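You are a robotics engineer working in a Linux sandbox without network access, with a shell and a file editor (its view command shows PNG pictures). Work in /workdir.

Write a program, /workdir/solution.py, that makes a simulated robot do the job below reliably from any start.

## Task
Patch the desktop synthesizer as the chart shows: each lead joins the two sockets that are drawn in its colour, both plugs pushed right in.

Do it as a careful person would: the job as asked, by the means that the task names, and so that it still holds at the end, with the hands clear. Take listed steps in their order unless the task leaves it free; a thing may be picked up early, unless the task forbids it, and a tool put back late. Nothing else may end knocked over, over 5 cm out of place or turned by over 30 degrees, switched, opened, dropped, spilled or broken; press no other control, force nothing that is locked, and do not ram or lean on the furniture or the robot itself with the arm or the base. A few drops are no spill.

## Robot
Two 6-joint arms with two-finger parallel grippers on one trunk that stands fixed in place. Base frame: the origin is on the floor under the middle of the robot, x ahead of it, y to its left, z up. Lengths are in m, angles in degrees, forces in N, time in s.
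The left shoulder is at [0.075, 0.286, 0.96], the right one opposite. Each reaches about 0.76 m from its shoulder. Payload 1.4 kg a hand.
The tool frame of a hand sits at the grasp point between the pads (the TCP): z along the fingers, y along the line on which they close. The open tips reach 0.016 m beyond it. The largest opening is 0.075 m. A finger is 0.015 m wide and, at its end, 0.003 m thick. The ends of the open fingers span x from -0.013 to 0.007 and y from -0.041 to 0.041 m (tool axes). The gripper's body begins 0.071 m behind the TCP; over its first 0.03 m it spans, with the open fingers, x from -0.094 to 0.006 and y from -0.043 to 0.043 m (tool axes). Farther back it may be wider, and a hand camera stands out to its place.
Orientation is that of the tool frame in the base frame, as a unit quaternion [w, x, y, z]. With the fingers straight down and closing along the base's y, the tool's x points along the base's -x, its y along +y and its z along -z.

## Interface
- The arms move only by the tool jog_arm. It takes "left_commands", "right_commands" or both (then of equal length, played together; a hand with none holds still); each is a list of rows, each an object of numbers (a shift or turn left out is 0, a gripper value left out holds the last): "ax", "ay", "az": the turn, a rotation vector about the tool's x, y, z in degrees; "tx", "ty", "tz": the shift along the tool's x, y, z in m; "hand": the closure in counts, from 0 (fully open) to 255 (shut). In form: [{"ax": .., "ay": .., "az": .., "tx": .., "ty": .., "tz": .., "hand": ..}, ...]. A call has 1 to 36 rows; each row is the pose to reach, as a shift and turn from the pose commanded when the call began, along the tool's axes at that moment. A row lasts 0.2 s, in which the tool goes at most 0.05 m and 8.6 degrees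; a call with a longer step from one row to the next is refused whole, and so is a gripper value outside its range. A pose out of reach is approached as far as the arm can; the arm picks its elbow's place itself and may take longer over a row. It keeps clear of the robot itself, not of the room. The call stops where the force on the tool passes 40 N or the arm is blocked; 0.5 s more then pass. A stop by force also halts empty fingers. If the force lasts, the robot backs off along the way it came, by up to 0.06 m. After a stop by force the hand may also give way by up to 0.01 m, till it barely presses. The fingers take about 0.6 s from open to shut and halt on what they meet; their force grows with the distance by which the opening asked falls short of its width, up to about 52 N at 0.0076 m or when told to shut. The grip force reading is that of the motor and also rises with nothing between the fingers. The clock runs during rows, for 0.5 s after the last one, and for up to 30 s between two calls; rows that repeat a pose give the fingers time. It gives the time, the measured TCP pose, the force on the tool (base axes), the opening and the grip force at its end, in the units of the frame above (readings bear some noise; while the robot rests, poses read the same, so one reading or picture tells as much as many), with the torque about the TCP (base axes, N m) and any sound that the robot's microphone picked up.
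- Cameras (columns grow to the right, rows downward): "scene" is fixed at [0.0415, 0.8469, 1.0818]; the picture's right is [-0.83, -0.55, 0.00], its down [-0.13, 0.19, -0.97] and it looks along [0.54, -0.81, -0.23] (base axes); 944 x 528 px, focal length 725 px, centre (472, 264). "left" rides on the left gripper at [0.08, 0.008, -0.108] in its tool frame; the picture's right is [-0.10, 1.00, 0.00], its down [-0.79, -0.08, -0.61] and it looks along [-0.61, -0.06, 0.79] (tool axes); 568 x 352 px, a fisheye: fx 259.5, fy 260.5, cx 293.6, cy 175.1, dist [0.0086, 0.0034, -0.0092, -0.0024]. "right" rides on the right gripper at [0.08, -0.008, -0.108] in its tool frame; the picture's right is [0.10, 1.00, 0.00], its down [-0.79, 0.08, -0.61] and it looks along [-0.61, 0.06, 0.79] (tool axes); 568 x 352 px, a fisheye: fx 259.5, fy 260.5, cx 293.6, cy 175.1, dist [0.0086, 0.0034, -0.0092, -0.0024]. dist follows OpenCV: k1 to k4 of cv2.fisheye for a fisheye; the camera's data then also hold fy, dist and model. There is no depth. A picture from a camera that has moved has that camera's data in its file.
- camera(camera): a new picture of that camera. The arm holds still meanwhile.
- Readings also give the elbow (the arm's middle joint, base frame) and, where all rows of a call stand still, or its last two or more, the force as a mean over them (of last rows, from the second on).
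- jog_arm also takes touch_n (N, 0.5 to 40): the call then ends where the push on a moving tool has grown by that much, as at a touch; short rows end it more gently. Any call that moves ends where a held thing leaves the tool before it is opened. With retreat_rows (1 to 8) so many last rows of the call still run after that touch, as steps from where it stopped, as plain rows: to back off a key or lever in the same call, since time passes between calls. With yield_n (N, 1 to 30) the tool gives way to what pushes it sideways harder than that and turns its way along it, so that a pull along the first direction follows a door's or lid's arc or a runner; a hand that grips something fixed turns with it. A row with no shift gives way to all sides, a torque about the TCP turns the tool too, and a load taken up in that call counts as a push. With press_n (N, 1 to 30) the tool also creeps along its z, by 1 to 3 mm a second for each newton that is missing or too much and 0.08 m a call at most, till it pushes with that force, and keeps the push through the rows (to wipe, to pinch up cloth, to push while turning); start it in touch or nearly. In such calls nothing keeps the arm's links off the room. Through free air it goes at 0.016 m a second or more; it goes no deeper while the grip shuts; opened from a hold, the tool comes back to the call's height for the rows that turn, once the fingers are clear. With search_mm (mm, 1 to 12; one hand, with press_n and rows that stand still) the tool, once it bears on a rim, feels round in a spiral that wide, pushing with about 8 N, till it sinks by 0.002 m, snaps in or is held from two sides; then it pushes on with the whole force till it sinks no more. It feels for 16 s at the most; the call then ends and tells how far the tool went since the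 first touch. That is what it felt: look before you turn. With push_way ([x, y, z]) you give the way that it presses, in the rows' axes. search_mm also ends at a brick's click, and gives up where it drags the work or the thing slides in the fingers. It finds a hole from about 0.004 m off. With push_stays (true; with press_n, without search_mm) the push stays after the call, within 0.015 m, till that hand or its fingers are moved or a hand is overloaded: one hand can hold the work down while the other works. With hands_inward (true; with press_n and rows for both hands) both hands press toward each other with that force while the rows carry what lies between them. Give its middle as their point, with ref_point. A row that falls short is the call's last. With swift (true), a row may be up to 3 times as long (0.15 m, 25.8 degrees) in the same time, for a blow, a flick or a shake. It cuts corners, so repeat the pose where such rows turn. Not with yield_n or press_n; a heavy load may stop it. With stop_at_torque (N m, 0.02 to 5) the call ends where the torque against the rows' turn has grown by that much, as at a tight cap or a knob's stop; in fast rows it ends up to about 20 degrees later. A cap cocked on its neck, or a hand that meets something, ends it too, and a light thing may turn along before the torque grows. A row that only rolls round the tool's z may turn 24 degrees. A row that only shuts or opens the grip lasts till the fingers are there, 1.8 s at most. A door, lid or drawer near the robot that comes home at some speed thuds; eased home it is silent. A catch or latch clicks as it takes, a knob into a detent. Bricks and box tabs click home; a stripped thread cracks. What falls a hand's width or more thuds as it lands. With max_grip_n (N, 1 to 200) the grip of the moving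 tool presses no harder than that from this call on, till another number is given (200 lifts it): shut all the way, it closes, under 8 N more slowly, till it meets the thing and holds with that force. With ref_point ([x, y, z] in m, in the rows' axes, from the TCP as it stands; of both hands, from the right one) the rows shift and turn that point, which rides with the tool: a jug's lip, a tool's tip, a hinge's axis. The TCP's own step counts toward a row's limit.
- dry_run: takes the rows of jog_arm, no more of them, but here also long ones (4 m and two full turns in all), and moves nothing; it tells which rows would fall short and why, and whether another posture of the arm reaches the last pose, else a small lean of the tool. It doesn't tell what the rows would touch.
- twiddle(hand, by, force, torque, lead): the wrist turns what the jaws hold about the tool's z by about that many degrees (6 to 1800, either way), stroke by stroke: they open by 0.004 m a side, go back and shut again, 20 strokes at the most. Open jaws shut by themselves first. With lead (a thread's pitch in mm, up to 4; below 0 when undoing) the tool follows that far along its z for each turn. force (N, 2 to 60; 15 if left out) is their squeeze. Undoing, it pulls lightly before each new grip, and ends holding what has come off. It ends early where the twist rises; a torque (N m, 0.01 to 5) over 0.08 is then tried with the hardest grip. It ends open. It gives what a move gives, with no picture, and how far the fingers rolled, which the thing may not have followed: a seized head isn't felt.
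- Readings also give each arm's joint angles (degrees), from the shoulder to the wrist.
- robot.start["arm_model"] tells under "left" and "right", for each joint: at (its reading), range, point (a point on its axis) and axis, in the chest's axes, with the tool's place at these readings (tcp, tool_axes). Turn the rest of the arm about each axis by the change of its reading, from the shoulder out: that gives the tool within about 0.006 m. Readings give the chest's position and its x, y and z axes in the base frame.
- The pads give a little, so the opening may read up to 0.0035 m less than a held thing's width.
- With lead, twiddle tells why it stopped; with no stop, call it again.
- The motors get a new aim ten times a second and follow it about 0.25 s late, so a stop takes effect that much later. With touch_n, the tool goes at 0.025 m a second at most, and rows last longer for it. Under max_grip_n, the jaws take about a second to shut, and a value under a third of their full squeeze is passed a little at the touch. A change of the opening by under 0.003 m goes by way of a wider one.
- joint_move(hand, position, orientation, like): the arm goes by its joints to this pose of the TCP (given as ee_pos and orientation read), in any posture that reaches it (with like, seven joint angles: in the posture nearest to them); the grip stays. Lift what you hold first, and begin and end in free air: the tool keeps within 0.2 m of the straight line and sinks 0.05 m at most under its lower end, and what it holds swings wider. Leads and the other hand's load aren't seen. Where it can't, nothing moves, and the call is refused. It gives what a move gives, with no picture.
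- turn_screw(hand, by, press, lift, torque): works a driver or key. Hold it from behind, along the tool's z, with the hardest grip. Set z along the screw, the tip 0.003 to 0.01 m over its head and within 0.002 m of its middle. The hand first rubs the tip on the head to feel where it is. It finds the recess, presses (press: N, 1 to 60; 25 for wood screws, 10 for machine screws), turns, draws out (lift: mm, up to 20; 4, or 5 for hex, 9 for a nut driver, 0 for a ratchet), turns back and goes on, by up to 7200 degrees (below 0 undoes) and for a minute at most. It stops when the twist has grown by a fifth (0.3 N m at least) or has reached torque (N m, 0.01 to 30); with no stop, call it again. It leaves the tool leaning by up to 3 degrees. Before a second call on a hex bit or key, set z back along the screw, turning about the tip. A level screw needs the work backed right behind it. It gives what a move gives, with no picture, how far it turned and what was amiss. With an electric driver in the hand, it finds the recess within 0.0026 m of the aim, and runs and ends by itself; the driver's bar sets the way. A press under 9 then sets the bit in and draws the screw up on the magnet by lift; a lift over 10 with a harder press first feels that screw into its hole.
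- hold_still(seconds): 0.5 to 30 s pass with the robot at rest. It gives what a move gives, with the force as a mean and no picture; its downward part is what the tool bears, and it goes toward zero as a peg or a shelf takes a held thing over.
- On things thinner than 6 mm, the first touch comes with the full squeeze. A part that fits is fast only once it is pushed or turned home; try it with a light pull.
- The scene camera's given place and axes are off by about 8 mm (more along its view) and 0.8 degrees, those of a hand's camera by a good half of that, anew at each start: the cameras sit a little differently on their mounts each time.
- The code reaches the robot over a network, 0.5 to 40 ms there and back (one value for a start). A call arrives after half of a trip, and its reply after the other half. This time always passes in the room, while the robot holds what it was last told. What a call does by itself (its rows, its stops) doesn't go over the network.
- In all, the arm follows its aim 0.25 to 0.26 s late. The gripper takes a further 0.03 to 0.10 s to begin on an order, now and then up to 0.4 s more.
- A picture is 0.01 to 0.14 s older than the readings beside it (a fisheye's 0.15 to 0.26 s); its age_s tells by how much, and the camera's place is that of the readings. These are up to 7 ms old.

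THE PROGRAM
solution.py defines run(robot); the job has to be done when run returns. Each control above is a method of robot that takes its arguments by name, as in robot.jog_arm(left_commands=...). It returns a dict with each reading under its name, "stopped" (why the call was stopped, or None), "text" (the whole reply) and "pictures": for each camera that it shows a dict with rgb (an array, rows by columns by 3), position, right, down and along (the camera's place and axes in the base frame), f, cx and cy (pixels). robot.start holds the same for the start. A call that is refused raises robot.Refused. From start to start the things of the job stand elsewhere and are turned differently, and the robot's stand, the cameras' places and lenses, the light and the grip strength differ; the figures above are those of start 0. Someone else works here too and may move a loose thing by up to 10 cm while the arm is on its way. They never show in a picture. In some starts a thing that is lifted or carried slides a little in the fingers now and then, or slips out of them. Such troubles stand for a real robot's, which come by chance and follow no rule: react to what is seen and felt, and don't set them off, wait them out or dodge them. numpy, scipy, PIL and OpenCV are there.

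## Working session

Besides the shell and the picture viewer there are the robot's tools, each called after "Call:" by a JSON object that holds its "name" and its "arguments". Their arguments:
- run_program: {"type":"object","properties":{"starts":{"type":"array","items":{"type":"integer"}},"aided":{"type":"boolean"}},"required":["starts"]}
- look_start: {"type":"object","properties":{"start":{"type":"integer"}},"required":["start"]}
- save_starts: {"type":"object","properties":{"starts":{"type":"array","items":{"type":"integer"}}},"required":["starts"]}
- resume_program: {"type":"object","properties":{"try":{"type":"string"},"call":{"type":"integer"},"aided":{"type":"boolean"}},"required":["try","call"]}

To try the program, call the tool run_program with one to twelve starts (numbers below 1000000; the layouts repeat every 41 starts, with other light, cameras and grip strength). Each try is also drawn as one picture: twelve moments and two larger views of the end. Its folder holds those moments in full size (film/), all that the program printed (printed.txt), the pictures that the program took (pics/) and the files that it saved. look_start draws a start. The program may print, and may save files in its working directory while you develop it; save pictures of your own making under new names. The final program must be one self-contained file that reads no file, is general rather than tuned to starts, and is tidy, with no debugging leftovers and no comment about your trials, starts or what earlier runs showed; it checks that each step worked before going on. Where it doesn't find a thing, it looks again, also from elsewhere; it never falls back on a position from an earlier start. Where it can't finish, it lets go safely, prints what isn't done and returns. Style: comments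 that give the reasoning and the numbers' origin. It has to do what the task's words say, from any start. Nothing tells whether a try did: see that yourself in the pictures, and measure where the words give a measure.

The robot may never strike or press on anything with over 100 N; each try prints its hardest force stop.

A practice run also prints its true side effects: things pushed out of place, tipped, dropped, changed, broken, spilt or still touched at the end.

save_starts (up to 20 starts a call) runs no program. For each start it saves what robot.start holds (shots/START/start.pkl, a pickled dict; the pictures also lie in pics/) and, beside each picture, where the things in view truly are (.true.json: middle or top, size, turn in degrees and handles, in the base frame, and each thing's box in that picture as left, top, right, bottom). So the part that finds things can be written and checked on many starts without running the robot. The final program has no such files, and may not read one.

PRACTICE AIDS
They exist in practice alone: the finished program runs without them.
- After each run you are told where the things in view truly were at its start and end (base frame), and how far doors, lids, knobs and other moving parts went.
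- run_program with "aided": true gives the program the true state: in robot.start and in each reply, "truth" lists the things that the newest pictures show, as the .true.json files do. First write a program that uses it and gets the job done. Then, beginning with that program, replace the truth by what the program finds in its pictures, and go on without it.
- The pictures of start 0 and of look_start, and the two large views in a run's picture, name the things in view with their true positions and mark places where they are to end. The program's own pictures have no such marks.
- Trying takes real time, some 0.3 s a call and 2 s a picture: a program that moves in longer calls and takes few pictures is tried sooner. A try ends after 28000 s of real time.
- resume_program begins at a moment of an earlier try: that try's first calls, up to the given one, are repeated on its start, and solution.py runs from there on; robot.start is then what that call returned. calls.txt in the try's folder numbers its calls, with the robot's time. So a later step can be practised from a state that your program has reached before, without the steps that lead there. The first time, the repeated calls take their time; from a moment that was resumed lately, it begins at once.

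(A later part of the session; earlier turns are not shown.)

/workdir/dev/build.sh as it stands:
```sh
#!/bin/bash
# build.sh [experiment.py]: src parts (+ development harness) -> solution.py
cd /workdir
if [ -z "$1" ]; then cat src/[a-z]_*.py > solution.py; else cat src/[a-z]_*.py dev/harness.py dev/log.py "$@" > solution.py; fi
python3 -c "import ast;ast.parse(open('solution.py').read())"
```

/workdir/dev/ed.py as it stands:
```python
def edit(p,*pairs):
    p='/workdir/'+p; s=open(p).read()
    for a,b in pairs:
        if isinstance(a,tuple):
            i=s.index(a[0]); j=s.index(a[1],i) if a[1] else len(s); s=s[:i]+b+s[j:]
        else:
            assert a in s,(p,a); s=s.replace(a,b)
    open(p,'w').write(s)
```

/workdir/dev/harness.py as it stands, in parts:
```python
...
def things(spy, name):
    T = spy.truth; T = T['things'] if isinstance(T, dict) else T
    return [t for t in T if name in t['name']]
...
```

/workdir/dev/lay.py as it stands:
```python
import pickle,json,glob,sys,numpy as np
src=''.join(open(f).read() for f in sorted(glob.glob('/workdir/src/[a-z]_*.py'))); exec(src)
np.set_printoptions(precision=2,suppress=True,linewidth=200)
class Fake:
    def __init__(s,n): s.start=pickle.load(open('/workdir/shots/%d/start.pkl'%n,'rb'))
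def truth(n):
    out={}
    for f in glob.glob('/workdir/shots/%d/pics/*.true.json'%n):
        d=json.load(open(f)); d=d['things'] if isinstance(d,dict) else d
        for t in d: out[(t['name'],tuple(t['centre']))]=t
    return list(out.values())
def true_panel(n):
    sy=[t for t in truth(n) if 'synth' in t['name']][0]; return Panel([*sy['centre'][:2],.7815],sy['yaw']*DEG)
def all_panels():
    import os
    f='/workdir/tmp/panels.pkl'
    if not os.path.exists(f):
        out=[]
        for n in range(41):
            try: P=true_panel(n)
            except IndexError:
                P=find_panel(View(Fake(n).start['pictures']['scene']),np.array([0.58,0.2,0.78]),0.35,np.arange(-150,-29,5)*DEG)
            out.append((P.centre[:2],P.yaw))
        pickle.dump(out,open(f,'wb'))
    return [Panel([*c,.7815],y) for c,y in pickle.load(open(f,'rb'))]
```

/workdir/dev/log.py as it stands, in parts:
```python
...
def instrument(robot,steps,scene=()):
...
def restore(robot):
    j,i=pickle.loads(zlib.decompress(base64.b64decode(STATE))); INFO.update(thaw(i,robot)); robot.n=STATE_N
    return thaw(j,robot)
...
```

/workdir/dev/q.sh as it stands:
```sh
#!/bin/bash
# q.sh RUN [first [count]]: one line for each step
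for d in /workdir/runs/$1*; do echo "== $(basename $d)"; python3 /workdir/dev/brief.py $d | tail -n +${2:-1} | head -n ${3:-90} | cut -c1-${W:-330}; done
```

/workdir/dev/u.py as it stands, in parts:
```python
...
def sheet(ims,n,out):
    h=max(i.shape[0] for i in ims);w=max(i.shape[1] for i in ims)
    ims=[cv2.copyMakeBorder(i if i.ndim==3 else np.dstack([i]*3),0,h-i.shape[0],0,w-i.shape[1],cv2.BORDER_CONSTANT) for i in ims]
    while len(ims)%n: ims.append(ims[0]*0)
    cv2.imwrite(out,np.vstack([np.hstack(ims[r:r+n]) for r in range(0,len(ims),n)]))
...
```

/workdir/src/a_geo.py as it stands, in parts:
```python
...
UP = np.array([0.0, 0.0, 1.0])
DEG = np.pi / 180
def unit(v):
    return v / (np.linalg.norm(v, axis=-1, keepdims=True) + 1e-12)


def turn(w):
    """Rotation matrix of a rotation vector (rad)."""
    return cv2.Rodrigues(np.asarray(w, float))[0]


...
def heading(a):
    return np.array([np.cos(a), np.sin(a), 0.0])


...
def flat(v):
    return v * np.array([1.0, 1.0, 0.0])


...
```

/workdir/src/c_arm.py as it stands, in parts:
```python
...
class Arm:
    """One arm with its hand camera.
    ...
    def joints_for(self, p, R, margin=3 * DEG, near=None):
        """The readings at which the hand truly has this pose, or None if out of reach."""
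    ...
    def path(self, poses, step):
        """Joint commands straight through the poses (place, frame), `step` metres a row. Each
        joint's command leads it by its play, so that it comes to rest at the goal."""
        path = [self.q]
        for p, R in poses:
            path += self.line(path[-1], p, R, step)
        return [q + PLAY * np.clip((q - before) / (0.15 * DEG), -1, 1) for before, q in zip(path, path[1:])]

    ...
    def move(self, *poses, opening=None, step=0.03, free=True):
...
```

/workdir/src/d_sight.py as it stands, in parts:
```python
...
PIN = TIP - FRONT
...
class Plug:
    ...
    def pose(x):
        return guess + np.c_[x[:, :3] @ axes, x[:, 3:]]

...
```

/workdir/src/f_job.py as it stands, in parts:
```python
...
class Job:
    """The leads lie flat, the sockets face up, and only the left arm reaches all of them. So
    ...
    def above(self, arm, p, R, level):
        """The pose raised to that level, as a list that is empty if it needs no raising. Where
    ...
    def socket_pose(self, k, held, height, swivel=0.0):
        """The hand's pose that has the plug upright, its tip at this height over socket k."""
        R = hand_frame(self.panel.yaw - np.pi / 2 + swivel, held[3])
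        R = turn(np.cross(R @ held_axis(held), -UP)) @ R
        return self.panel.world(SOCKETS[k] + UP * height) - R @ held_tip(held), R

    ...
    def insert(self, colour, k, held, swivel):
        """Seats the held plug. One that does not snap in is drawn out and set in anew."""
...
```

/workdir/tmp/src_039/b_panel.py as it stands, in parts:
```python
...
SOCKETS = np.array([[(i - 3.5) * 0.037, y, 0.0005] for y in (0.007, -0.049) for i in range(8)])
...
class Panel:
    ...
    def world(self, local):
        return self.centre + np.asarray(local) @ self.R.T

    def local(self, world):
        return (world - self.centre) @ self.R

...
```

```bash
cd /workdir; for d in runs/04[89]_* runs/05[26]_*; do echo "$(basename $d): $(grep -A3 'scene share' $d/printed.txt | grep -E '^#[0-9]+ +[lr][0-9]+ ' | awk 'NR>0{print $2,$3,$4,$5,($6=="OFF"?"OFF":""),$NF}' | head -12 | tr '\n' ';' | cut -c1-420)"; done; grep -E '^#[0-9]+ +l(5[0-9]|6[0-9]|7[0-9]) ' runs/056_start25/printed.txt | cut -c1-110
```

```text
048_start2: 
048_start5: 
049_start1: 
049_start11: 
049_start12: 
049_start25: 
052_start10: 
052_start22: l193 17/18 11/14 h2  @tip;l198 28/34 53/70 h8  @ins;l199 29/33 55/76 h7  @ins;l212 6/6 18/22 h3  @pic;l213 - yel [  @pic;l214 - yel [  @pic;r11 6/18 8/53 h2 OFF @ove;r12 - @ove   @ove;r15 12/30 58/72 h2 OFF @ove;l242 5/5 30/33 h5  @ove;l243 21/23 68/70 h5  @ove;l244 15/18 0/1 h0 OFF @pic;
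052_start25: l63 23/23 52/53 h10  @ins;l64 25/26 53/58 h13  @ins;l191 18/18 7/7 h1  @tip;l192 18/18 7/7 h2  @tip;l193 18/18 3/3 h0  @tip;l255 18/18 1/1 h0  @tip;r20 3/10 43/49 h0 OFF @ove;l507 16/18 35/36 h4  @ove;l508 22/25 40/41 h5  @ove;l509 16/16 32/39 h3  @ove;r24 3/13 44/48 h3 OFF @ove;l512 18/18 32/33 h6  @ove;
052_start34: 
052_start4: 
052_start7: 
056_start1: l136 26/26 55/58 h11  @gri;l137 30/31 62/66 h14  @gri;
056_start10: 
056_start22: 
056_start25: l50 18/18 7/7 h1  @tip;l62 15/15 1/4 h0 OFF @pic;l63 - pur [40.4  @pic;l69 18/18 10/10 h2  @pic;l70 2/10 1/16 h0 OFF @pic;l74 1/18 0/2 h0 OFF @tip;l75 4/18 0/7 h0 OFF @tip;l76 18/18 36/36 h8  @ove;r23 - @ove   @ove;l118 18/18 4/4 h0  @tip;l119 18/18 7/7 h2  @tip;l120 18/18 1/1 h0 OFF @tip;
056_start29: l276 1/15 3/14 h0 OFF @ins;l277 19/23 45/56 h9  @ins;
056_start30: 
#231      l50 18/18 7/7 h1 pur [12.  -0.4  8.8] tilt 69 lean 22 z 781 @tip
#244      l51 16/16 40/40 h9  @ove
#248      l52 18/18 4/4 h0 pur [38.4  2.3 63.9] tilt 73 lean 24 z 749 @pic
#251      l53 15/15 3/4 h0 pur [36.5  3.2 23.9] tilt 73 lean 24 z 749 @pic
#254      l54 15/15 4/4 h1 pur [30.   7.3  3.8] tilt 73 lean 23 z 749 @pic
#259      l55 18/18 37/37 h9  @ove
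#263      l56 18/18 4/4 h0 pur [39.8  3.6 61.5] tilt 73 lean 24 z 749 @pic
#266      l57 15/15 3/4 h0 pur [36.   1.3 21.7] tilt 73 lean 24 z 749 @pic
#284      l58 18/18 7/7 h1 pur [27.3 20.5 65. ] tilt 73 lean 16 z 749 @pic
#287      l59 15/15 5/5 h0 pur [32.3  4.8 21.8] tilt 73 lean 24 z 749 @pic
#292      l60 9/9 40/40 h9  @ove
#296      l61 18/18 4/4 h0 pur [43.7  1.9 62.8] tilt 73 lean 24 z 749 @pic
#300      l62 15/15 1/4 h0 OFF pur [37.5  1.6 18.9] tilt 73 lean 24 z 749 @pic
#303      l63 - pur [40.4  2.1  0.9] tilt 75 lean 24 z 748 @pic
#308      l64 18/18 37/37 h9  @ove
#312      l65 18/18 4/4 h0 pur [42.3 -0.2 61.4] tilt 74 lean 24 z 749 @pic
#315      l66 15/15 3/3 h0 pur [39.   1.  25.8] tilt 74 lean 24 z 749 @pic
#327      l67 18/18 4/4 h0 pur [35.  -0.9 63.9] tilt 74 lean 24 z 749 @pic
#330      l68 14/14 4/4 h0 pur [35.9  5.  23.3] tilt 74 lean 24 z 749 @pic
#349      l69 18/18 10/10 h2 pur [14.8 24.6 52.9] tilt 74 lean 14 z 749 @pic
#353      l70 2/10 1/16 h0 OFF pur [34.7  3.9 21.8] tilt 74 lean 24 z 749 @pic
#388      l71 - gre [-2.  -2.6 71.8] tilt 90 lean -0 z 746 @pic
#391      l72 - gre [ -2.2 -17.3  34.2] tilt 90 lean -0 z 746 @pic
#394      l73 - gre [  0.1 -13.1  23.4] tilt 90 lean 0 z 746 @pic
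#401      l74 1/18 0/2 h0 OFF gre [-10.8   9.3   7.6] tilt 66 lean 23 z 834 @tip
#404      l75 4/18 0/7 h0 OFF gre [-8.7 10.2  8.8] tilt 67 lean 23 z 790 @tip
#418      l76 18/18 36/36 h8  @ove
#430      l77 18/18 35/38 h10  @ove
#432      l78 27/32 59/61 h10  @ove
#434      l79 13/13 41/41 h9  @ove
```

```bash
cd /workdir; W=1500 dev/q.sh 056_start1 7 5 | awk 'NR>1 && /^== /{exit} {print}' | sed 's/left hand out of reach, : //g; s/: the arm would meet the[^>]*//g' | cut -c1-1300 | sed -n '2p;5,6p'; sed -n '/^#525/,/^#540/p' runs/056_start1/printed.txt | cut -c1-220 | head -24; grep -m2 "would meet" runs/056_start1/printed.txt | cut -c1-400
```

```text
   DOWN <#410 row 1 (row 1: the arm can't take that p>
   DOWN <#529 heard: pop> <#529 the force on the tool passed its limit at 40 N (the readings are > {l134[-16 -2 14]t1/22} #529 !! put_down: the left arm was stopped: stopped in row 5 (left hand): the force on the
   DOWN ST lay
   |#22 dry left hand would fall short: row 19 (row 19: the arm would meet the robot's body; short by 0.019 m and 0.0 degrees; no clear posture reaches the last p
   |#23 dry left hand would fall short: row 20 (row 20: the arm would meet the robot's body; short by 0.008 m and 0.0 degrees; no clear posture reaches the last p
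```

```bash
cd /workdir; sed -n '/^#480 /,/^#539/p' runs/056_start1/printed.txt | sed 's/left hand out of reach, approached as far as the arm can: //; s/: the arm would meet the robot.s body//' | grep -v "^ *hover" | cut -c1-130 | awk '{printf "%s | ", $0} END{print ""}' | sed 's/  */ /g' | cut -c1-4200
```

```text
#480 insert purple 0 0.00 | #482 l122 29/29 61/63 h13 pur [-3.1 -0.1 20.3] tilt 10 lean 26 z 862 @ins | #484 l123 28/29 59/63 h13 pur [-2.5 0. 20.1] tilt 9 lean 27 z 839 @ins | held [-1.4 -0.1 18. ] [30.5 -0.1] score 0.64 | #487 l124 28/30 64/68 h10 pur [-3.2 -0.5 20.3] tilt 6 lean 30 z 815 @ins | #489 l125 23/28 64/67 h11 pur [-2.8 -0.2 19.6] tilt 6 lean 30 z 808 @ins | touch [ -1.1 -17. 0.7] tip [11.3 -0.2 41.4] | #491 l126 22/26 57/62 h12 pur [-2.5 0.3 20.2] tilt 6 lean 30 z 810 @ins | #493 l127 21/25 56/59 h12 pur [-2.8 -0.1 20.4] tilt 5 lean 31 z 804 @ins | landed [-0.1 0.6 -3.3] | |#495 row 15 (row 15; short by 0.005 m and 1.0 degrees) | |#496 row 1 (row 1; short by 0.01 m and 2.0 degrees) | #497 l128 19/24 57/60 h12 pur [-3.2 -0.1 20.3] tilt 4 lean 31 z 798 @ins | pushed 0 0 False [-0.6 -1.3 15. ] | depth [-0. 0.4 -9.6] fingers 14.5 | |#499 row 1 (row 1; short by 0.018 m and 4.0 degrees) | |#500 row 1 (row 1; short by 0.011 m and 2.0 degrees) | #501 l129 21/25 56/59 h12 pur [-3.3 -0.1 20.4] tilt 4 lean 31 z 798 @ins | pushed 1 0 False [-1.1 -0.4 14.3] | depth [-0. 0.3 -9.6] fingers 14.4 | |#503 row 1 (row 1; short by 0.02 m and 4.0 degrees) | |#504 row 1 (row 1; short by 0.01 m and 2.0 degrees) | #505 l130 21/25 56/59 h12 pur [-3.4 -0.1 20.4] tilt 4 lean 31 z 798 @ins | pushed 2 0 False [-0.8 -0.5 14.2] | depth [-0. 0.3 -9.6] fingers 14.4 | |#507 row 1 (row 1; short by 0.022 m and 0.0 degrees) | |#508 row 1 (row 1; short by 0.01 m and 2.0 degrees) | #509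 l131 21/25 56/59 h12 pur [-3.4 -0.1 20.4] tilt 4 lean 31 z 798 @ins | pushed 3 7 False [-1.1 -0.8 14.7] | depth [-0. 0.2 -9.7] fingers 14.3 | |#511 row 1 (row 1; short by 0.019 m and 4.0 degrees) | |#512 row 1 (row 1; short by 0.009 m and 2.0 degrees) | #513 l132 21/25 56/59 h12 pur [-3.5 -0.1 20.4] tilt 4 lean 31 z 798 @ins | pushed 4 0 False [-0.5 -1.3 14.4] | depth [-0.1 0.1 -9.7] fingers 14.3 | |#515 row 1 (row 1; short by 0.019 m and 3.0 degrees) | |#516 row 1 (row 1; short by 0.01 m and 2.0 degrees) | #517 l133 21/25 56/59 h12 pur [-3.6 -0.1 20.4] tilt 4 lean 31 z 798 @ins | pushed 5 0 False [-0.6 -1.1 14.5] | depth [-0.1 0.1 -9.7] fingers 14.3 | |#519 heard: snap | #521 l134 7/18 4/61 h0 OFF pur [-15.9 -2. 14.2] tilt 1 lean 22 z 794 @ins | pushed 6 -7 True [ 3.2 1.9 35. ] | depth [ -3. -14.7 -23.6] fingers 1.6 | |#523 stopped in row 2 (left hand): the force on the tool passed its limit at 40 N (the readings are from after the stop); the | |#526 row 2 (row 2; short by 0.004 m and 0.0 degrees) | |#527 row 1 (row 1; short by 0.009 m and 2.0 degrees) | #528 !! insert: the plug has left the fingers | #528 !! plug_in: the plug has left the fingers | #528 put_down left purple | |#529 heard: pop | |#529 stopped in row 5 (left hand): the force on the tool passed its limit at 40 N (the readings are from after the stop); the | #529 !! put_down: the left arm was stopped: stopped in row 5 (left hand): the force on the tool passed its limit at 40 N (the read | #529 put_down left purple | #530 lay_loose left purple 1 0.03 | #530 lay left purple 0.34 0.05 | #539 plug_in purple | 
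```

```bash
cd /workdir; grep -h "out of reach" runs/05*/printed.txt runs/04[89]*/printed.txt | grep -v dry | sed 's/#[0-9]*//' | cut -c1-330 | awk '!s[substr($0,60,22)]++' | head -14; ls runs/056_start1; grep -E "^ *(495|496|499) " runs/056_start1/calls.txt | cut -c1-300
```

```text
   | left hand out of reach, approached as far as the arm can: row 20 (row 20: the arm would meet the robot's body; short by 0.012 m and 3.0 degrees)
   | left hand out of reach, approached as far as the arm can: row 1 (row 1: the arm would meet the robot's body; short by 0.011 m and 2.0 degrees)
   | left hand out of reach, approached as far as the arm can: row 3 (row 3: the arm would meet the robot's body; short by 0.004 m and 1.0 degrees)
   | left hand out of reach, approached as far as the arm can: row 2 (row 2: the arm would meet the robot's body; short by 0.021 m and 1.0 degrees)
   | left hand out of reach, approached as far as the arm can: row 15 (row 15: the arm would meet the robot's body; short by 0.005 m and 1.0 degrees)
 !! plug_in: socket 6 is out of reach
   | right hand out of reach, approached as far as the arm can: row 3 (row 3: the arm would meet the robot's body; short by 0.014 m and 2.0 degrees)
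   | right hand out of reach, approached as far as the arm can: row 2 (row 2: the arm would meet the robot's body; short by 0.014 m and 0.0 degrees)
calls.txt
ck.pkl
film
film.png
log.pkl
moves.pkl
pics
printed.txt
solution.py
495 660.8 s jog_arm
496 661.5 s jog_arm
499 663.1 s jog_arm
```

```bash
cd /workdir; cat dev/ck.sh; sed -n '/^#599/,/^#640/p' runs/056_start29/printed.txt | grep -E "lay|insert|held" | cut -c1-150; cat > dev/e10.py <<'EOF'
def experiment(robot):
    instrument(robot,(),())
    job=restore(robot); arm=job.left; colour='blue'; k=6
    held=np.array([-.001,0,.018,28*DEG,0]); goal=job.socket_pose(k,held,.055,0.); table=job.panel.table
    TP=INFO['TP']
    def tell(tag,pic=True):
        robot.camera(camera='scene'); p=job.panel.local(arm.pose()[0])-SOCKETS[k]+[0,0,.04]
        out=['%s/%d'%(((TP.local(np.array(t['centre']))-SOCKETS[k]+[0,0,.04])*1e3).round(),t['tilt']) for t in things(robot,colour+' patch plug')]
        print(tag,'hand',(p*1e3).round(),*out)
    front=heading(job.panel.yaw-np.pi/2); sock=job.panel.world(SOCKETS[k])
    def at(d,h): return (np.r_[(sock+front*d)[:2],table+h],goal[1])
    p,R=arm.pose(); arm.move(*job.above(arm,p,R,table+.39),step=.02)
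    for name,pts in (('old',[(.265,.30),(.265,.27),(.265,.245),(.2,.2),(.13,.15)]),('slope',[(.30,.31),(.25,.26),(.2,.21),(.13,.15)])):
        arm.move(at(pts[0][0],.39),step=.015); robot.hold_still(seconds=2); tell(name+' top')
        for d,h in pts: arm.move(at(d,h),step=.015); tell(name)
        arm.move(goal,step=.015); tell(name+' goal')
        arm.move(at(.1,.39),step=.02)
EOF
```

```text
#!/bin/bash
# ck.sh RUN N -> dev/state.py
cd /workdir; python3 - "$1" "$2" <<'PY'
import sys,glob,base64,pickle
b=pickle.load(open(glob.glob('runs/%s*/ck.pkl'%sys.argv[1])[0],'rb'))[int(sys.argv[2])]
open('dev/state.py','w').write('STATE=%r\nSTATE_N=%s\n'%(base64.b64encode(b),sys.argv[2]))
PY
      held [-1.3 -0.2 17.5] [27.9  0.1] score 0.46
#633  lay left blue 0.25 0.08
#638  insert blue 6  0.00
```

```bash
cd /workdir; dev/ck.sh 056_start29 633; dev/build.sh dev/state.py dev/e10.py
```

```text
(no output)
```

Call:
{"name": "resume_program", "arguments": {"try": "056_start29", "call": 633, "aided": true}}

```text
start 29: the program ran to its end; ended at 911 s after 1 calls; force stops 0; side effects: pat blue b is still touched; pat blue lead is still touched; picture: runs/057_start29/film.png
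truly, at the start (base frame, m): red patch lead middle [0.485, -0.181, 0.744]; red patch plug middle [0.316, -0.127, 0.745], turned -98.0 degrees; red patch plug middle [0.655, -0.235, 0.745], turned 77.0 degrees; blue patch lead middle [0.492, -0.161, 0.743]; blue patch plug middle [0.316, -0.184, 0.745], turned -80.0 degrees; blue patch plug middle [0.669, -0.162, 0.745], turned 86.0 degrees; green patch lead middle [0.461, -0.297, 0.743]; green patch plug middle [0.283, -0.292, 0.745], turned -87.0 degrees; green patch plug middle [0.639, -0.303, 0.745], turned 91.0 degrees; yellow patch lead middle [0.495, -0.335, 0.743]; yellow patch plug middle [0.317, -0.335, 0.745], turned -84.0 degrees; yellow patch plug middle [0.673, -0.335, 0.745], turned 95.0 degrees; purple patch lead middle [0.495, -0.36, 0.743]; purple patch plug middle [0.317, -0.36, 0.745], turned -84.0 degrees; purple patch plug middle [0.673, -0.36, 0.745], turned 95.0 degrees; desktop synthesizer middle [0.547, 0.193, 0.767], turned -84.0 degrees
truly, at the end (base frame, m): red patch lead middle [0.548, 0.245, 0.813]; red patch plug middle [0.545, 0.287, 0.794], turned 8.0 degrees; red patch plug middle [0.493, 0.244, 0.794], turned 142.0 degrees; blue patch lead middle [0.498, -0.062, 1.051]; blue patch plug middle [0.521, -0.086, 0.905], turned -59.0 degrees; blue patch plug middle [0.516, -0.024, 1.12], turned 102.0 degrees; green patch lead middle [0.564, 0.159, 0.827]; green patch plug middle [0.556, 0.176, 0.794], turned -84.0 degrees; green patch plug middle [0.497, 0.207, 0.794], turned 94.0 degrees; yellow patch lead middle [0.495, -0.335, 0.743]; yellow patch plug middle [0.317, -0.335, 0.745], turned -85.0 degrees; yellow patch plug middle [0.673, -0.335, 0.745], turned 95.0 degrees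; purple patch lead middle [0.563, 0.335, 0.826]; purple patch plug middle [0.541, 0.323, 0.794], turned 5.0 degrees; purple patch plug middle [0.485, 0.318, 0.794], turned -81.0 degrees; desktop synthesizer middle [0.546, 0.194, 0.767], turned -84.0 degrees
```

```bash
cd /workdir; grep -v '^ *$' runs/057_start29/printed.txt | cut -c1-250 | tail -20
```

```text
 try: experiment(spy)
  File "solution.py", line 1922, in experiment
    arm.move(at(pts[0][0],.39),step=.015); robot.hold_still(seconds=2); tell(name+' top')
  File "solution.py", line 555, in move
    path = self.path(poses, step)
  File "solution.py", line 539, in path
    path += self.line(path[-1], p, R, step)
  File "solution.py", line 524, in line
    raise Trouble("the %s arm cannot reach %s" % (self.name, np.round(p, 3)))
<run_path>.Trouble: the left arm cannot reach [0.294 0.083 1.147]
calls 634
```

```bash
cd /workdir; python3 - <<'EOF'
import sys; sys.path.insert(0,'dev')
from ed import edit
edit('dev/e10.py',("    def at(d,h): return (np.r_[(sock+front*d)[:2],table+h],goal[1])","    def at(d,h): return job.above(arm,np.r_[(sock+front*d)[:2],table],goal[1],table+h)[0]"),
("p=job.panel.local(arm.pose()[0])-SOCKETS[k]+[0,0,.04]","p=job.panel.local(arm.pose()[0])-SOCKETS[k]+[0,0,.04]; lean=round(np.arcsin(-arm.pose()[1][2,0])/DEG)"),
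("(p*1e3).round(),*out)","(p*1e3).round(),lean,*out)"))
EOF
dev/build.sh dev/state.py dev/e10.py
```

```text
(no output)
```

Call:
{"name": "resume_program", "arguments": {"try": "056_start29", "call": 633, "aided": true}}

```text
start 29: the program ran to its end; ended at 955 s after 31 calls; force stops 0; side effects: pat blue b is still touched; pat blue lead is still touched; picture: runs/058_start29/film.png
truly, at the start (base frame, m): red patch lead middle [0.485, -0.181, 0.744]; red patch plug middle [0.316, -0.127, 0.745], turned -98.0 degrees; red patch plug middle [0.655, -0.235, 0.745], turned 77.0 degrees; blue patch lead middle [0.492, -0.161, 0.743]; blue patch plug middle [0.316, -0.184, 0.745], turned -80.0 degrees; blue patch plug middle [0.669, -0.162, 0.745], turned 86.0 degrees; green patch lead middle [0.461, -0.297, 0.743]; green patch plug middle [0.283, -0.292, 0.745], turned -87.0 degrees; green patch plug middle [0.639, -0.303, 0.745], turned 91.0 degrees; yellow patch lead middle [0.495, -0.335, 0.743]; yellow patch plug middle [0.317, -0.335, 0.745], turned -84.0 degrees; yellow patch plug middle [0.673, -0.335, 0.745], turned 95.0 degrees; purple patch lead middle [0.495, -0.36, 0.743]; purple patch plug middle [0.317, -0.36, 0.745], turned -84.0 degrees; purple patch plug middle [0.673, -0.36, 0.745], turned 95.0 degrees; desktop synthesizer middle [0.547, 0.193, 0.767], turned -84.0 degrees
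truly, at the end (base frame, m): red patch lead middle [0.548, 0.245, 0.813]; red patch plug middle [0.545, 0.287, 0.794], turned 8.0 degrees; red patch plug middle [0.493, 0.244, 0.794], turned 142.0 degrees; blue patch lead middle [0.51, 0.094, 1.05]; blue patch plug middle [0.534, 0.116, 0.904], turned 72.0 degrees; blue patch plug middle [0.478, 0.089, 1.116], turned -173.0 degrees; green patch lead middle [0.565, 0.159, 0.827]; green patch plug middle [0.556, 0.176, 0.794], turned -84.0 degrees; green patch plug middle [0.497, 0.207, 0.794], turned 93.0 degrees; yellow patch lead middle [0.495, -0.335, 0.743]; yellow patch plug middle [0.317, -0.335, 0.745], turned -85.0 degrees; yellow patch plug middle [0.673, -0.335, 0.745], turned 95.0 degrees; purple patch lead middle [0.563, 0.335, 0.826]; purple patch plug middle [0.541, 0.323, 0.794], turned 5.0 degrees; purple patch plug middle [0.485, 0.318, 0.794], turned -81.0 degrees; desktop synthesizer middle [0.546, 0.194, 0.767], turned -84.0 degrees
```

```bash
cd /workdir; grep -v '^ *$' runs/058_start29/printed.txt | cut -c1-250 | tail -20
```

```text
old top hand [   1. -267.  389.] 35 [ -18. -217.  161.]/55 [   3. -255.  376.]/11
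old hand [  -1. -265.  299.] 28 [ -13. -209.   68.]/55 [   0. -255.  285.]/1
old hand [   1. -266.  269.] 28 [ -14. -207.   38.]/56 [   1. -255.  254.]/1
old hand [  -1. -265.  243.] 28 [ -14. -207.   13.]/57 [   0. -255.  228.]/1
old hand [  -1. -200.  201.] 28 [ -14. -192.    5.]/84 [   1. -190.  186.]/1
old hand [  -1. -130.  151.] 28 [ -15. -187.    4.]/90 [   1. -119.  136.]/1
old goal hand [  0. -10. 138.] 28 [ -28. -120.    7.]/73 [  3.   0. 123.]/1
slope top hand [  -0. -302.  389.] 34 [ -29. -261.  158.]/56 [   2. -290.  376.]/10
slope hand [   1. -300.  310.] 28 [  -2. -249.   75.]/53 [   2. -290.  296.]/1
slope hand [  -1. -250.  259.] 28 [ -12. -221.   24.]/51 [   1. -240.  245.]/1
slope hand [  -1. -199.  211.] 28 [ -14. -195.    6.]/78 [  -0. -190.  196.]/1
slope hand [   1. -131.  150.] 28 [ -13. -190.    4.]/90 [   2. -122.  135.]/1
slope goal hand [  0.  -8. 139.] 28 [ -27. -126.    7.]/75 [  3.   1. 124.]/1
calls 664
```

```bash
cd /workdir; cat > dev/e10.py <<'EOF'
def experiment(robot):
    instrument(robot,(),())
    job=restore(robot); arm=job.left; colour='blue'; k=6
    held=np.array([-.001,0,.018,28*DEG,0]); goal=job.socket_pose(k,held,.055,0.); table=job.panel.table
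    TP=INFO['TP']
    def tell(tag):
        robot.camera(camera='scene'); p=job.panel.local(arm.pose()[0])-SOCKETS[k]+[0,0,.04]
        out=['%s/%d'%(((TP.local(np.array(t['centre']))-SOCKETS[k]+[0,0,.04])*1e3).round(),t['tilt']) for t in things(robot,colour+' patch plug') if t['centre'][2]<arm.pose()[0][2]-.05]
        print(tag,'hand',(p*1e3).round(),*out)
    front=heading(job.panel.yaw-np.pi/2); sock=job.panel.world(SOCKETS[k])
    p,R=arm.pose(); arm.move(*job.above(arm,p,R,table+.39),step=.02)
    for dist,sw in ((.24,0),(.185,70),(.185,-70),(.23,70),(.23,-70)):
        try:
            R=turn(UP*sw*DEG)@goal[1]; over=np.r_[(sock+front*dist)[:2],table]+unit(flat(R[:,0]))*.08; name='%s/%s'%(dist,sw)
            between=np.r_[(.45*over+.55*goal[0])[:2],goal[0][2]]
            arm.move(*job.above(arm,over,R,table+.39),step=.015); robot.hold_still(seconds=2)
            arm.move(*job.above(arm,over,R,table+.245),step=.015); tell(name)
            arm.move(*job.above(arm,between,turn(UP*sw*DEG/2)@goal[1],table+.15),step=.015); tell(name)
            arm.move(goal,step=.015); tell(name+' goal')
        except Trouble as e: print(e)
        arm.move(*job.above(arm,sock+front*.1,goal[1],table+.39),step=.02)
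EOF
dev/build.sh dev/state.py dev/e10.py
```

```text
(no output)
```

Call:
{"name": "resume_program", "arguments": {"try": "056_start29", "call": 633, "aided": true}}

```text
start 29: the program ran to its end; ended at 997 s after 42 calls; force stops 0; side effects: pat blue b is still touched; pat blue lead is still touched; picture: runs/059_start29/film.png
truly, at the start (base frame, m): red patch lead middle [0.485, -0.181, 0.744]; red patch plug middle [0.316, -0.127, 0.745], turned -98.0 degrees; red patch plug middle [0.655, -0.235, 0.745], turned 77.0 degrees; blue patch lead middle [0.492, -0.161, 0.743]; blue patch plug middle [0.316, -0.184, 0.745], turned -80.0 degrees; blue patch plug middle [0.669, -0.162, 0.745], turned 86.0 degrees; green patch lead middle [0.461, -0.297, 0.743]; green patch plug middle [0.283, -0.292, 0.745], turned -87.0 degrees; green patch plug middle [0.639, -0.303, 0.745], turned 91.0 degrees; yellow patch lead middle [0.495, -0.335, 0.743]; yellow patch plug middle [0.317, -0.335, 0.745], turned -84.0 degrees; yellow patch plug middle [0.673, -0.335, 0.745], turned 95.0 degrees; purple patch lead middle [0.495, -0.36, 0.743]; purple patch plug middle [0.317, -0.36, 0.745], turned -84.0 degrees; purple patch plug middle [0.673, -0.36, 0.745], turned 95.0 degrees; desktop synthesizer middle [0.547, 0.193, 0.767], turned -84.0 degrees
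truly, at the end (base frame, m): red patch lead middle [0.548, 0.245, 0.813]; red patch plug middle [0.545, 0.287, 0.794], turned 8.0 degrees; red patch plug middle [0.493, 0.244, 0.794], turned 142.0 degrees; blue patch lead middle [0.51, 0.096, 1.049]; blue patch plug middle [0.535, 0.118, 0.903], turned 72.0 degrees; blue patch plug middle [0.478, 0.09, 1.115], turned -172.0 degrees; green patch lead middle [0.565, 0.159, 0.827]; green patch plug middle [0.556, 0.176, 0.794], turned -84.0 degrees; green patch plug middle [0.497, 0.207, 0.794], turned 93.0 degrees; yellow patch lead middle [0.495, -0.335, 0.743]; yellow patch plug middle [0.317, -0.335, 0.745], turned -85.0 degrees; yellow patch plug middle [0.673, -0.335, 0.745], turned 95.0 degrees; purple patch lead middle [0.563, 0.335, 0.826]; purple patch plug middle [0.541, 0.323, 0.794], turned 5.0 degrees; purple patch plug middle [0.485, 0.318, 0.794], turned -80.0 degrees; desktop synthesizer middle [0.546, 0.194, 0.767], turned -84.0 degrees
```

```bash
cd /workdir; grep -v '^ *$' runs/059_start29/printed.txt | cut -c1-200 | tail -20; cd dev; python3 - <<'EOF'
from hv import *
fs=sorted(glob.glob('/workdir/runs/059_start29/pics/*_scene.png'),key=lambda f:int(os.path.basename(f).split('_')[0]))[-15:]
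ims=[cv2.resize(cv2.imread(f)[170:480,290:640],None,fx=.85,fy=.85,interpolation=cv2.INTER_AREA) for f in fs[0::3]+fs[2::3]]
sheet(ims,5,'/workdir/tmp/a.png')
EOF
```

```text
0.24/0 hand [  -1. -320.  243.] [ -19. -261.   13.]/57
0.24/0 hand [  -2. -151.  150.] [ -22. -225.    4.]/90
0.24/0 goal hand [ -0.  -9. 140.] [ -33. -118.    7.]/72
0.185/70 hand [   1. -102.  387.] [-15. -50. 161.]/54
0.185/70 hand [  34. -101.  152.] [-14. -51.  48.]/100
0.185/70 goal hand [ -1.  -9. 136.] [-14. -49.  46.]/93
0.185/-70 hand [ -74. -213.  245.] [ -30. -178.   13.]/58
0.185/-70 hand [ -36. -101.  149.] [ -25. -154.    3.]/90
0.185/-70 goal hand [  1. -10. 138.] [ -32. -125.    7.]/75
0.23/70 hand [   1. -101.  384.] [ -2. -29. 160.]/55
0.23/70 hand [  36. -120.  153.] [ -9. -48.  48.]/100
0.23/70 goal hand [ -1.  -8. 139.] [-10. -46.  46.]/90
0.23/-70 hand [ -75. -257.  245.] [ -34. -222.   12.]/59
0.23/-70 hand [ -35. -121.  150.] [ -28. -194.    4.]/90
0.23/-70 goal hand [  2.  -9. 140.] [ -37. -125.    6.]/77
calls 675
```

View /workdir/tmp/a.png

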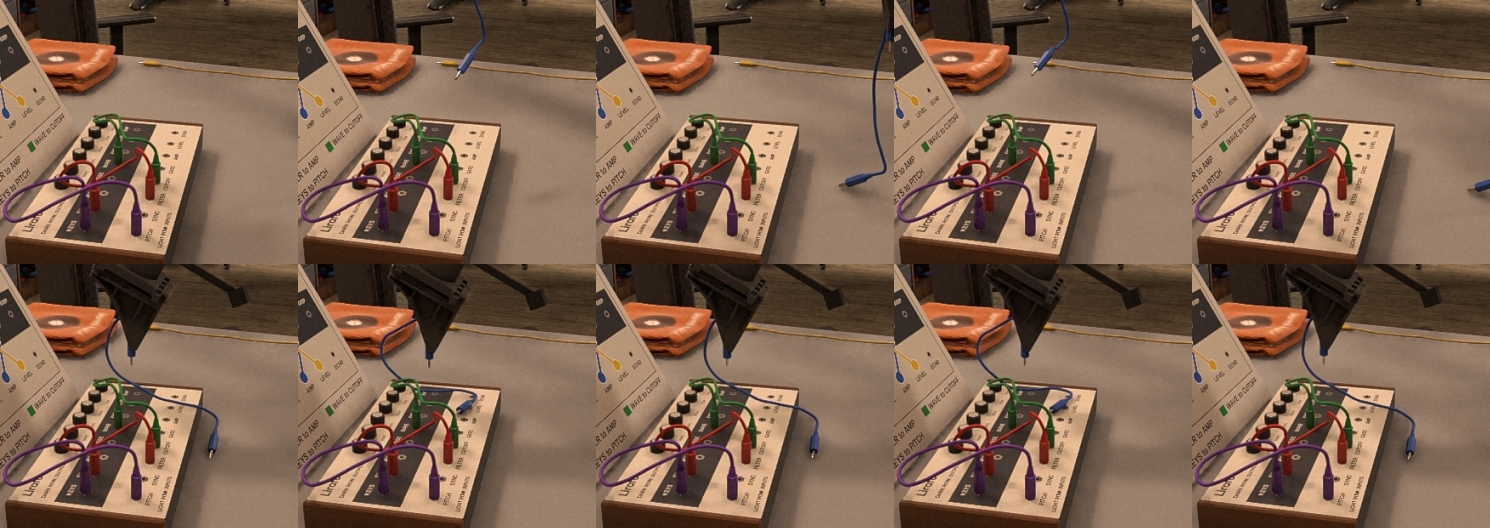

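```bash
cd /workdir/dev; sed -n '/^#444/,/^#505/p' ../runs/056_start29/printed.txt | grep -E '!!|dry' | cut -c1-200 | head -5; cat > t_sock.py <<'EOF'
from lay import *
Ps=all_panels(); job=Job.__new__(Job); job.left=Arm(Fake(0),'left'); A=job.left
for ang in (14,20,27,34):
    held=np.array([0,0,.018,ang*DEG,0]); bad=[]
    for n,P in enumerate(Ps):
        job.panel=P
        for k in (0,1,4,5,6,8,10,11,13,14):
            best=None
            for sw in (0,20,-20,40,-40):
                q=A.joints_for(*job.socket_pose(k,held,-PIN,sw*DEG),0); q2=A.joints_for(*job.socket_pose(k,held,.06,sw*DEG),0)
                if q is not None and q2 is not None:
                    m=min((q-A.limits[:,0]).min(),(A.limits[:,1]-q).min())
                    v=(min((min(q[2],q2[2])/DEG-18)/3,m/DEG),sw)
                    if best is None or v>best: best=v
            if best is None or best[0]<6: bad.append('%d:%d(%s)'%(n,k,'-' if best is None else '%.0f/%d'%best))
    print(ang,len(bad),*bad[:40])
print(A.limits/DEG)
EOF
python3 t_sock.py
```

```text
#499 !! plug_in: socket 6 is out of reach
#562 !! tip_up: the left hand does not hold the blue plug
#562 !! plug_in: the left hand does not hold the blue plug
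   |#586 dry right hand would fall short: row 15 (row 15: the arm can't take that pose from this posture; short by 0.022 m and 320.0 degrees; another posture of th
   |#587 dry right hand would fall short: row 16 (row 16: the arm can't take that pose from this posture; short by 0.024 m and 325.0 degrees; another posture of th
14 22 2:5(6/-20) 2:6(-) 4:0(-) 4:1(-) 7:4(4/-20) 7:5(-) 7:6(-) 11:5(-) 11:6(-) 14:0(-) 14:1(-) 16:0(-) 23:6(-) 25:5(-) 25:6(-) 27:6(4/-20) 29:5(2/-20) 29:6(-) 30:6(5/-20) 34:0(-) 34:1(4/40) 40:6(6/-40)
20 4 7:6(4/-20) 11:6(6/-20) 14:0(5/20) 25:6(6/-40)
27 0
34 0
[[-148.  173.]
 [ -88.  118.]
 [   2.  175.]
 [ -88.   88.]
 [   2.  178.]
 [-118.  118.]]
```

```bash
cd /workdir/dev; python3 - <<'EOF'
import pickle,numpy as np
R=[r for r in pickle.load(open('/workdir/tmp/tiprows.pkl','rb')) if r[9]=='ok' and len(r[11]) and r[1][:3]>='048']
for T in 'LT':
    S=[r for r in R if r[5]==T]
    X=np.array([[r[7][0],r[7][2],r[8],float(r[6][4:]) if r[6][4:]!='?' else 0] for r in S]); a=np.array([float(r[10]) for r in S]); F=np.array([r[11] for r in S])
    print(T,len(S),'angle pct',np.percentile(a,[0,5,25,50,75,95,100]).round(),'zc',np.percentile(F[:,2],[0,5,25,50,75,95,100]))
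    for lo,hi in ((0,50),(50,60),(60,66),(66,72),(72,100)):
        s=(X[:,2]>=lo)&(X[:,2]<hi)
        if s.any(): print('  tilt',lo,hi,s.sum(),'angle',np.percentile(a[s],[0,25,50,75,100]).round(),'zc',np.percentile(F[s,2],[0,50,100]),'xc',np.percentile(F[s,0],[0,50,100]))
    A=np.c_[X,np.ones(len(X))]; c=np.linalg.lstsq(A,a,rcond=None)[0]; print('  coef',c.round(2),'res',np.std(a-A@c).round(1))
    A=np.c_[F[:,0],F[:,2],np.ones(len(X))]; c=np.linalg.lstsq(A,a,rcond=None)[0]; print('  by final place',c.round(2),'res',np.std(a-A@c).round(1))
EOF
```

```text
L 94 angle pct [14. 16. 21. 25. 28. 32. 38.] zc [13. 15. 19. 21. 23. 25. 27.]
  tilt 50 60 16 angle [14. 16. 18. 21. 23.] zc [13. 16. 18.] xc [-1.   0.5  2. ]
  tilt 60 66 15 angle [19. 24. 26. 29. 32.] zc [17. 21. 24.] xc [-6. -1.  1.]
  tilt 66 72 48 angle [14. 23. 26. 28. 38.] zc [14. 21. 26.] xc [-7. -2.  2.]
  tilt 72 100 15 angle [16. 21. 24. 27. 33.] zc [15. 23. 27.] xc [-6. -2.  1.]
  coef [-0.92  0.37  0.22 -0.13 17.07] res 4.2
  by final place [-1.54  0.21 17.77] res 3.9
T 82 angle pct [17. 21. 27. 28. 30. 33. 38.] zc [ 5.  11.1 18.  21.  22.  24.  27. ]
  tilt 0 50 28 angle [17. 26. 29. 31. 38.] zc [ 5. 17. 21.] xc [-9.  -4.5  3. ]
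  tilt 50 60 27 angle [21. 27. 28. 30. 33.] zc [16. 21. 24.] xc [-6. -5. -1.]
  tilt 60 66 1 angle [30. 30. 30. 30. 30.] zc [20. 20. 20.] xc [-5. -5. -5.]
  tilt 66 72 23 angle [20. 27. 28. 29. 32.] zc [17. 23. 27.] xc [-6. -4. -1.]
  tilt 72 100 3 angle [28. 28. 28. 29. 30.] zc [22. 22. 24.] xc [-5. -5. -3.]
  coef [-0.5  -0.11  0.05 -0.11 30.9 ] res 3.2
  by final place [-1.6   0.12 19.15] res 1.8
```

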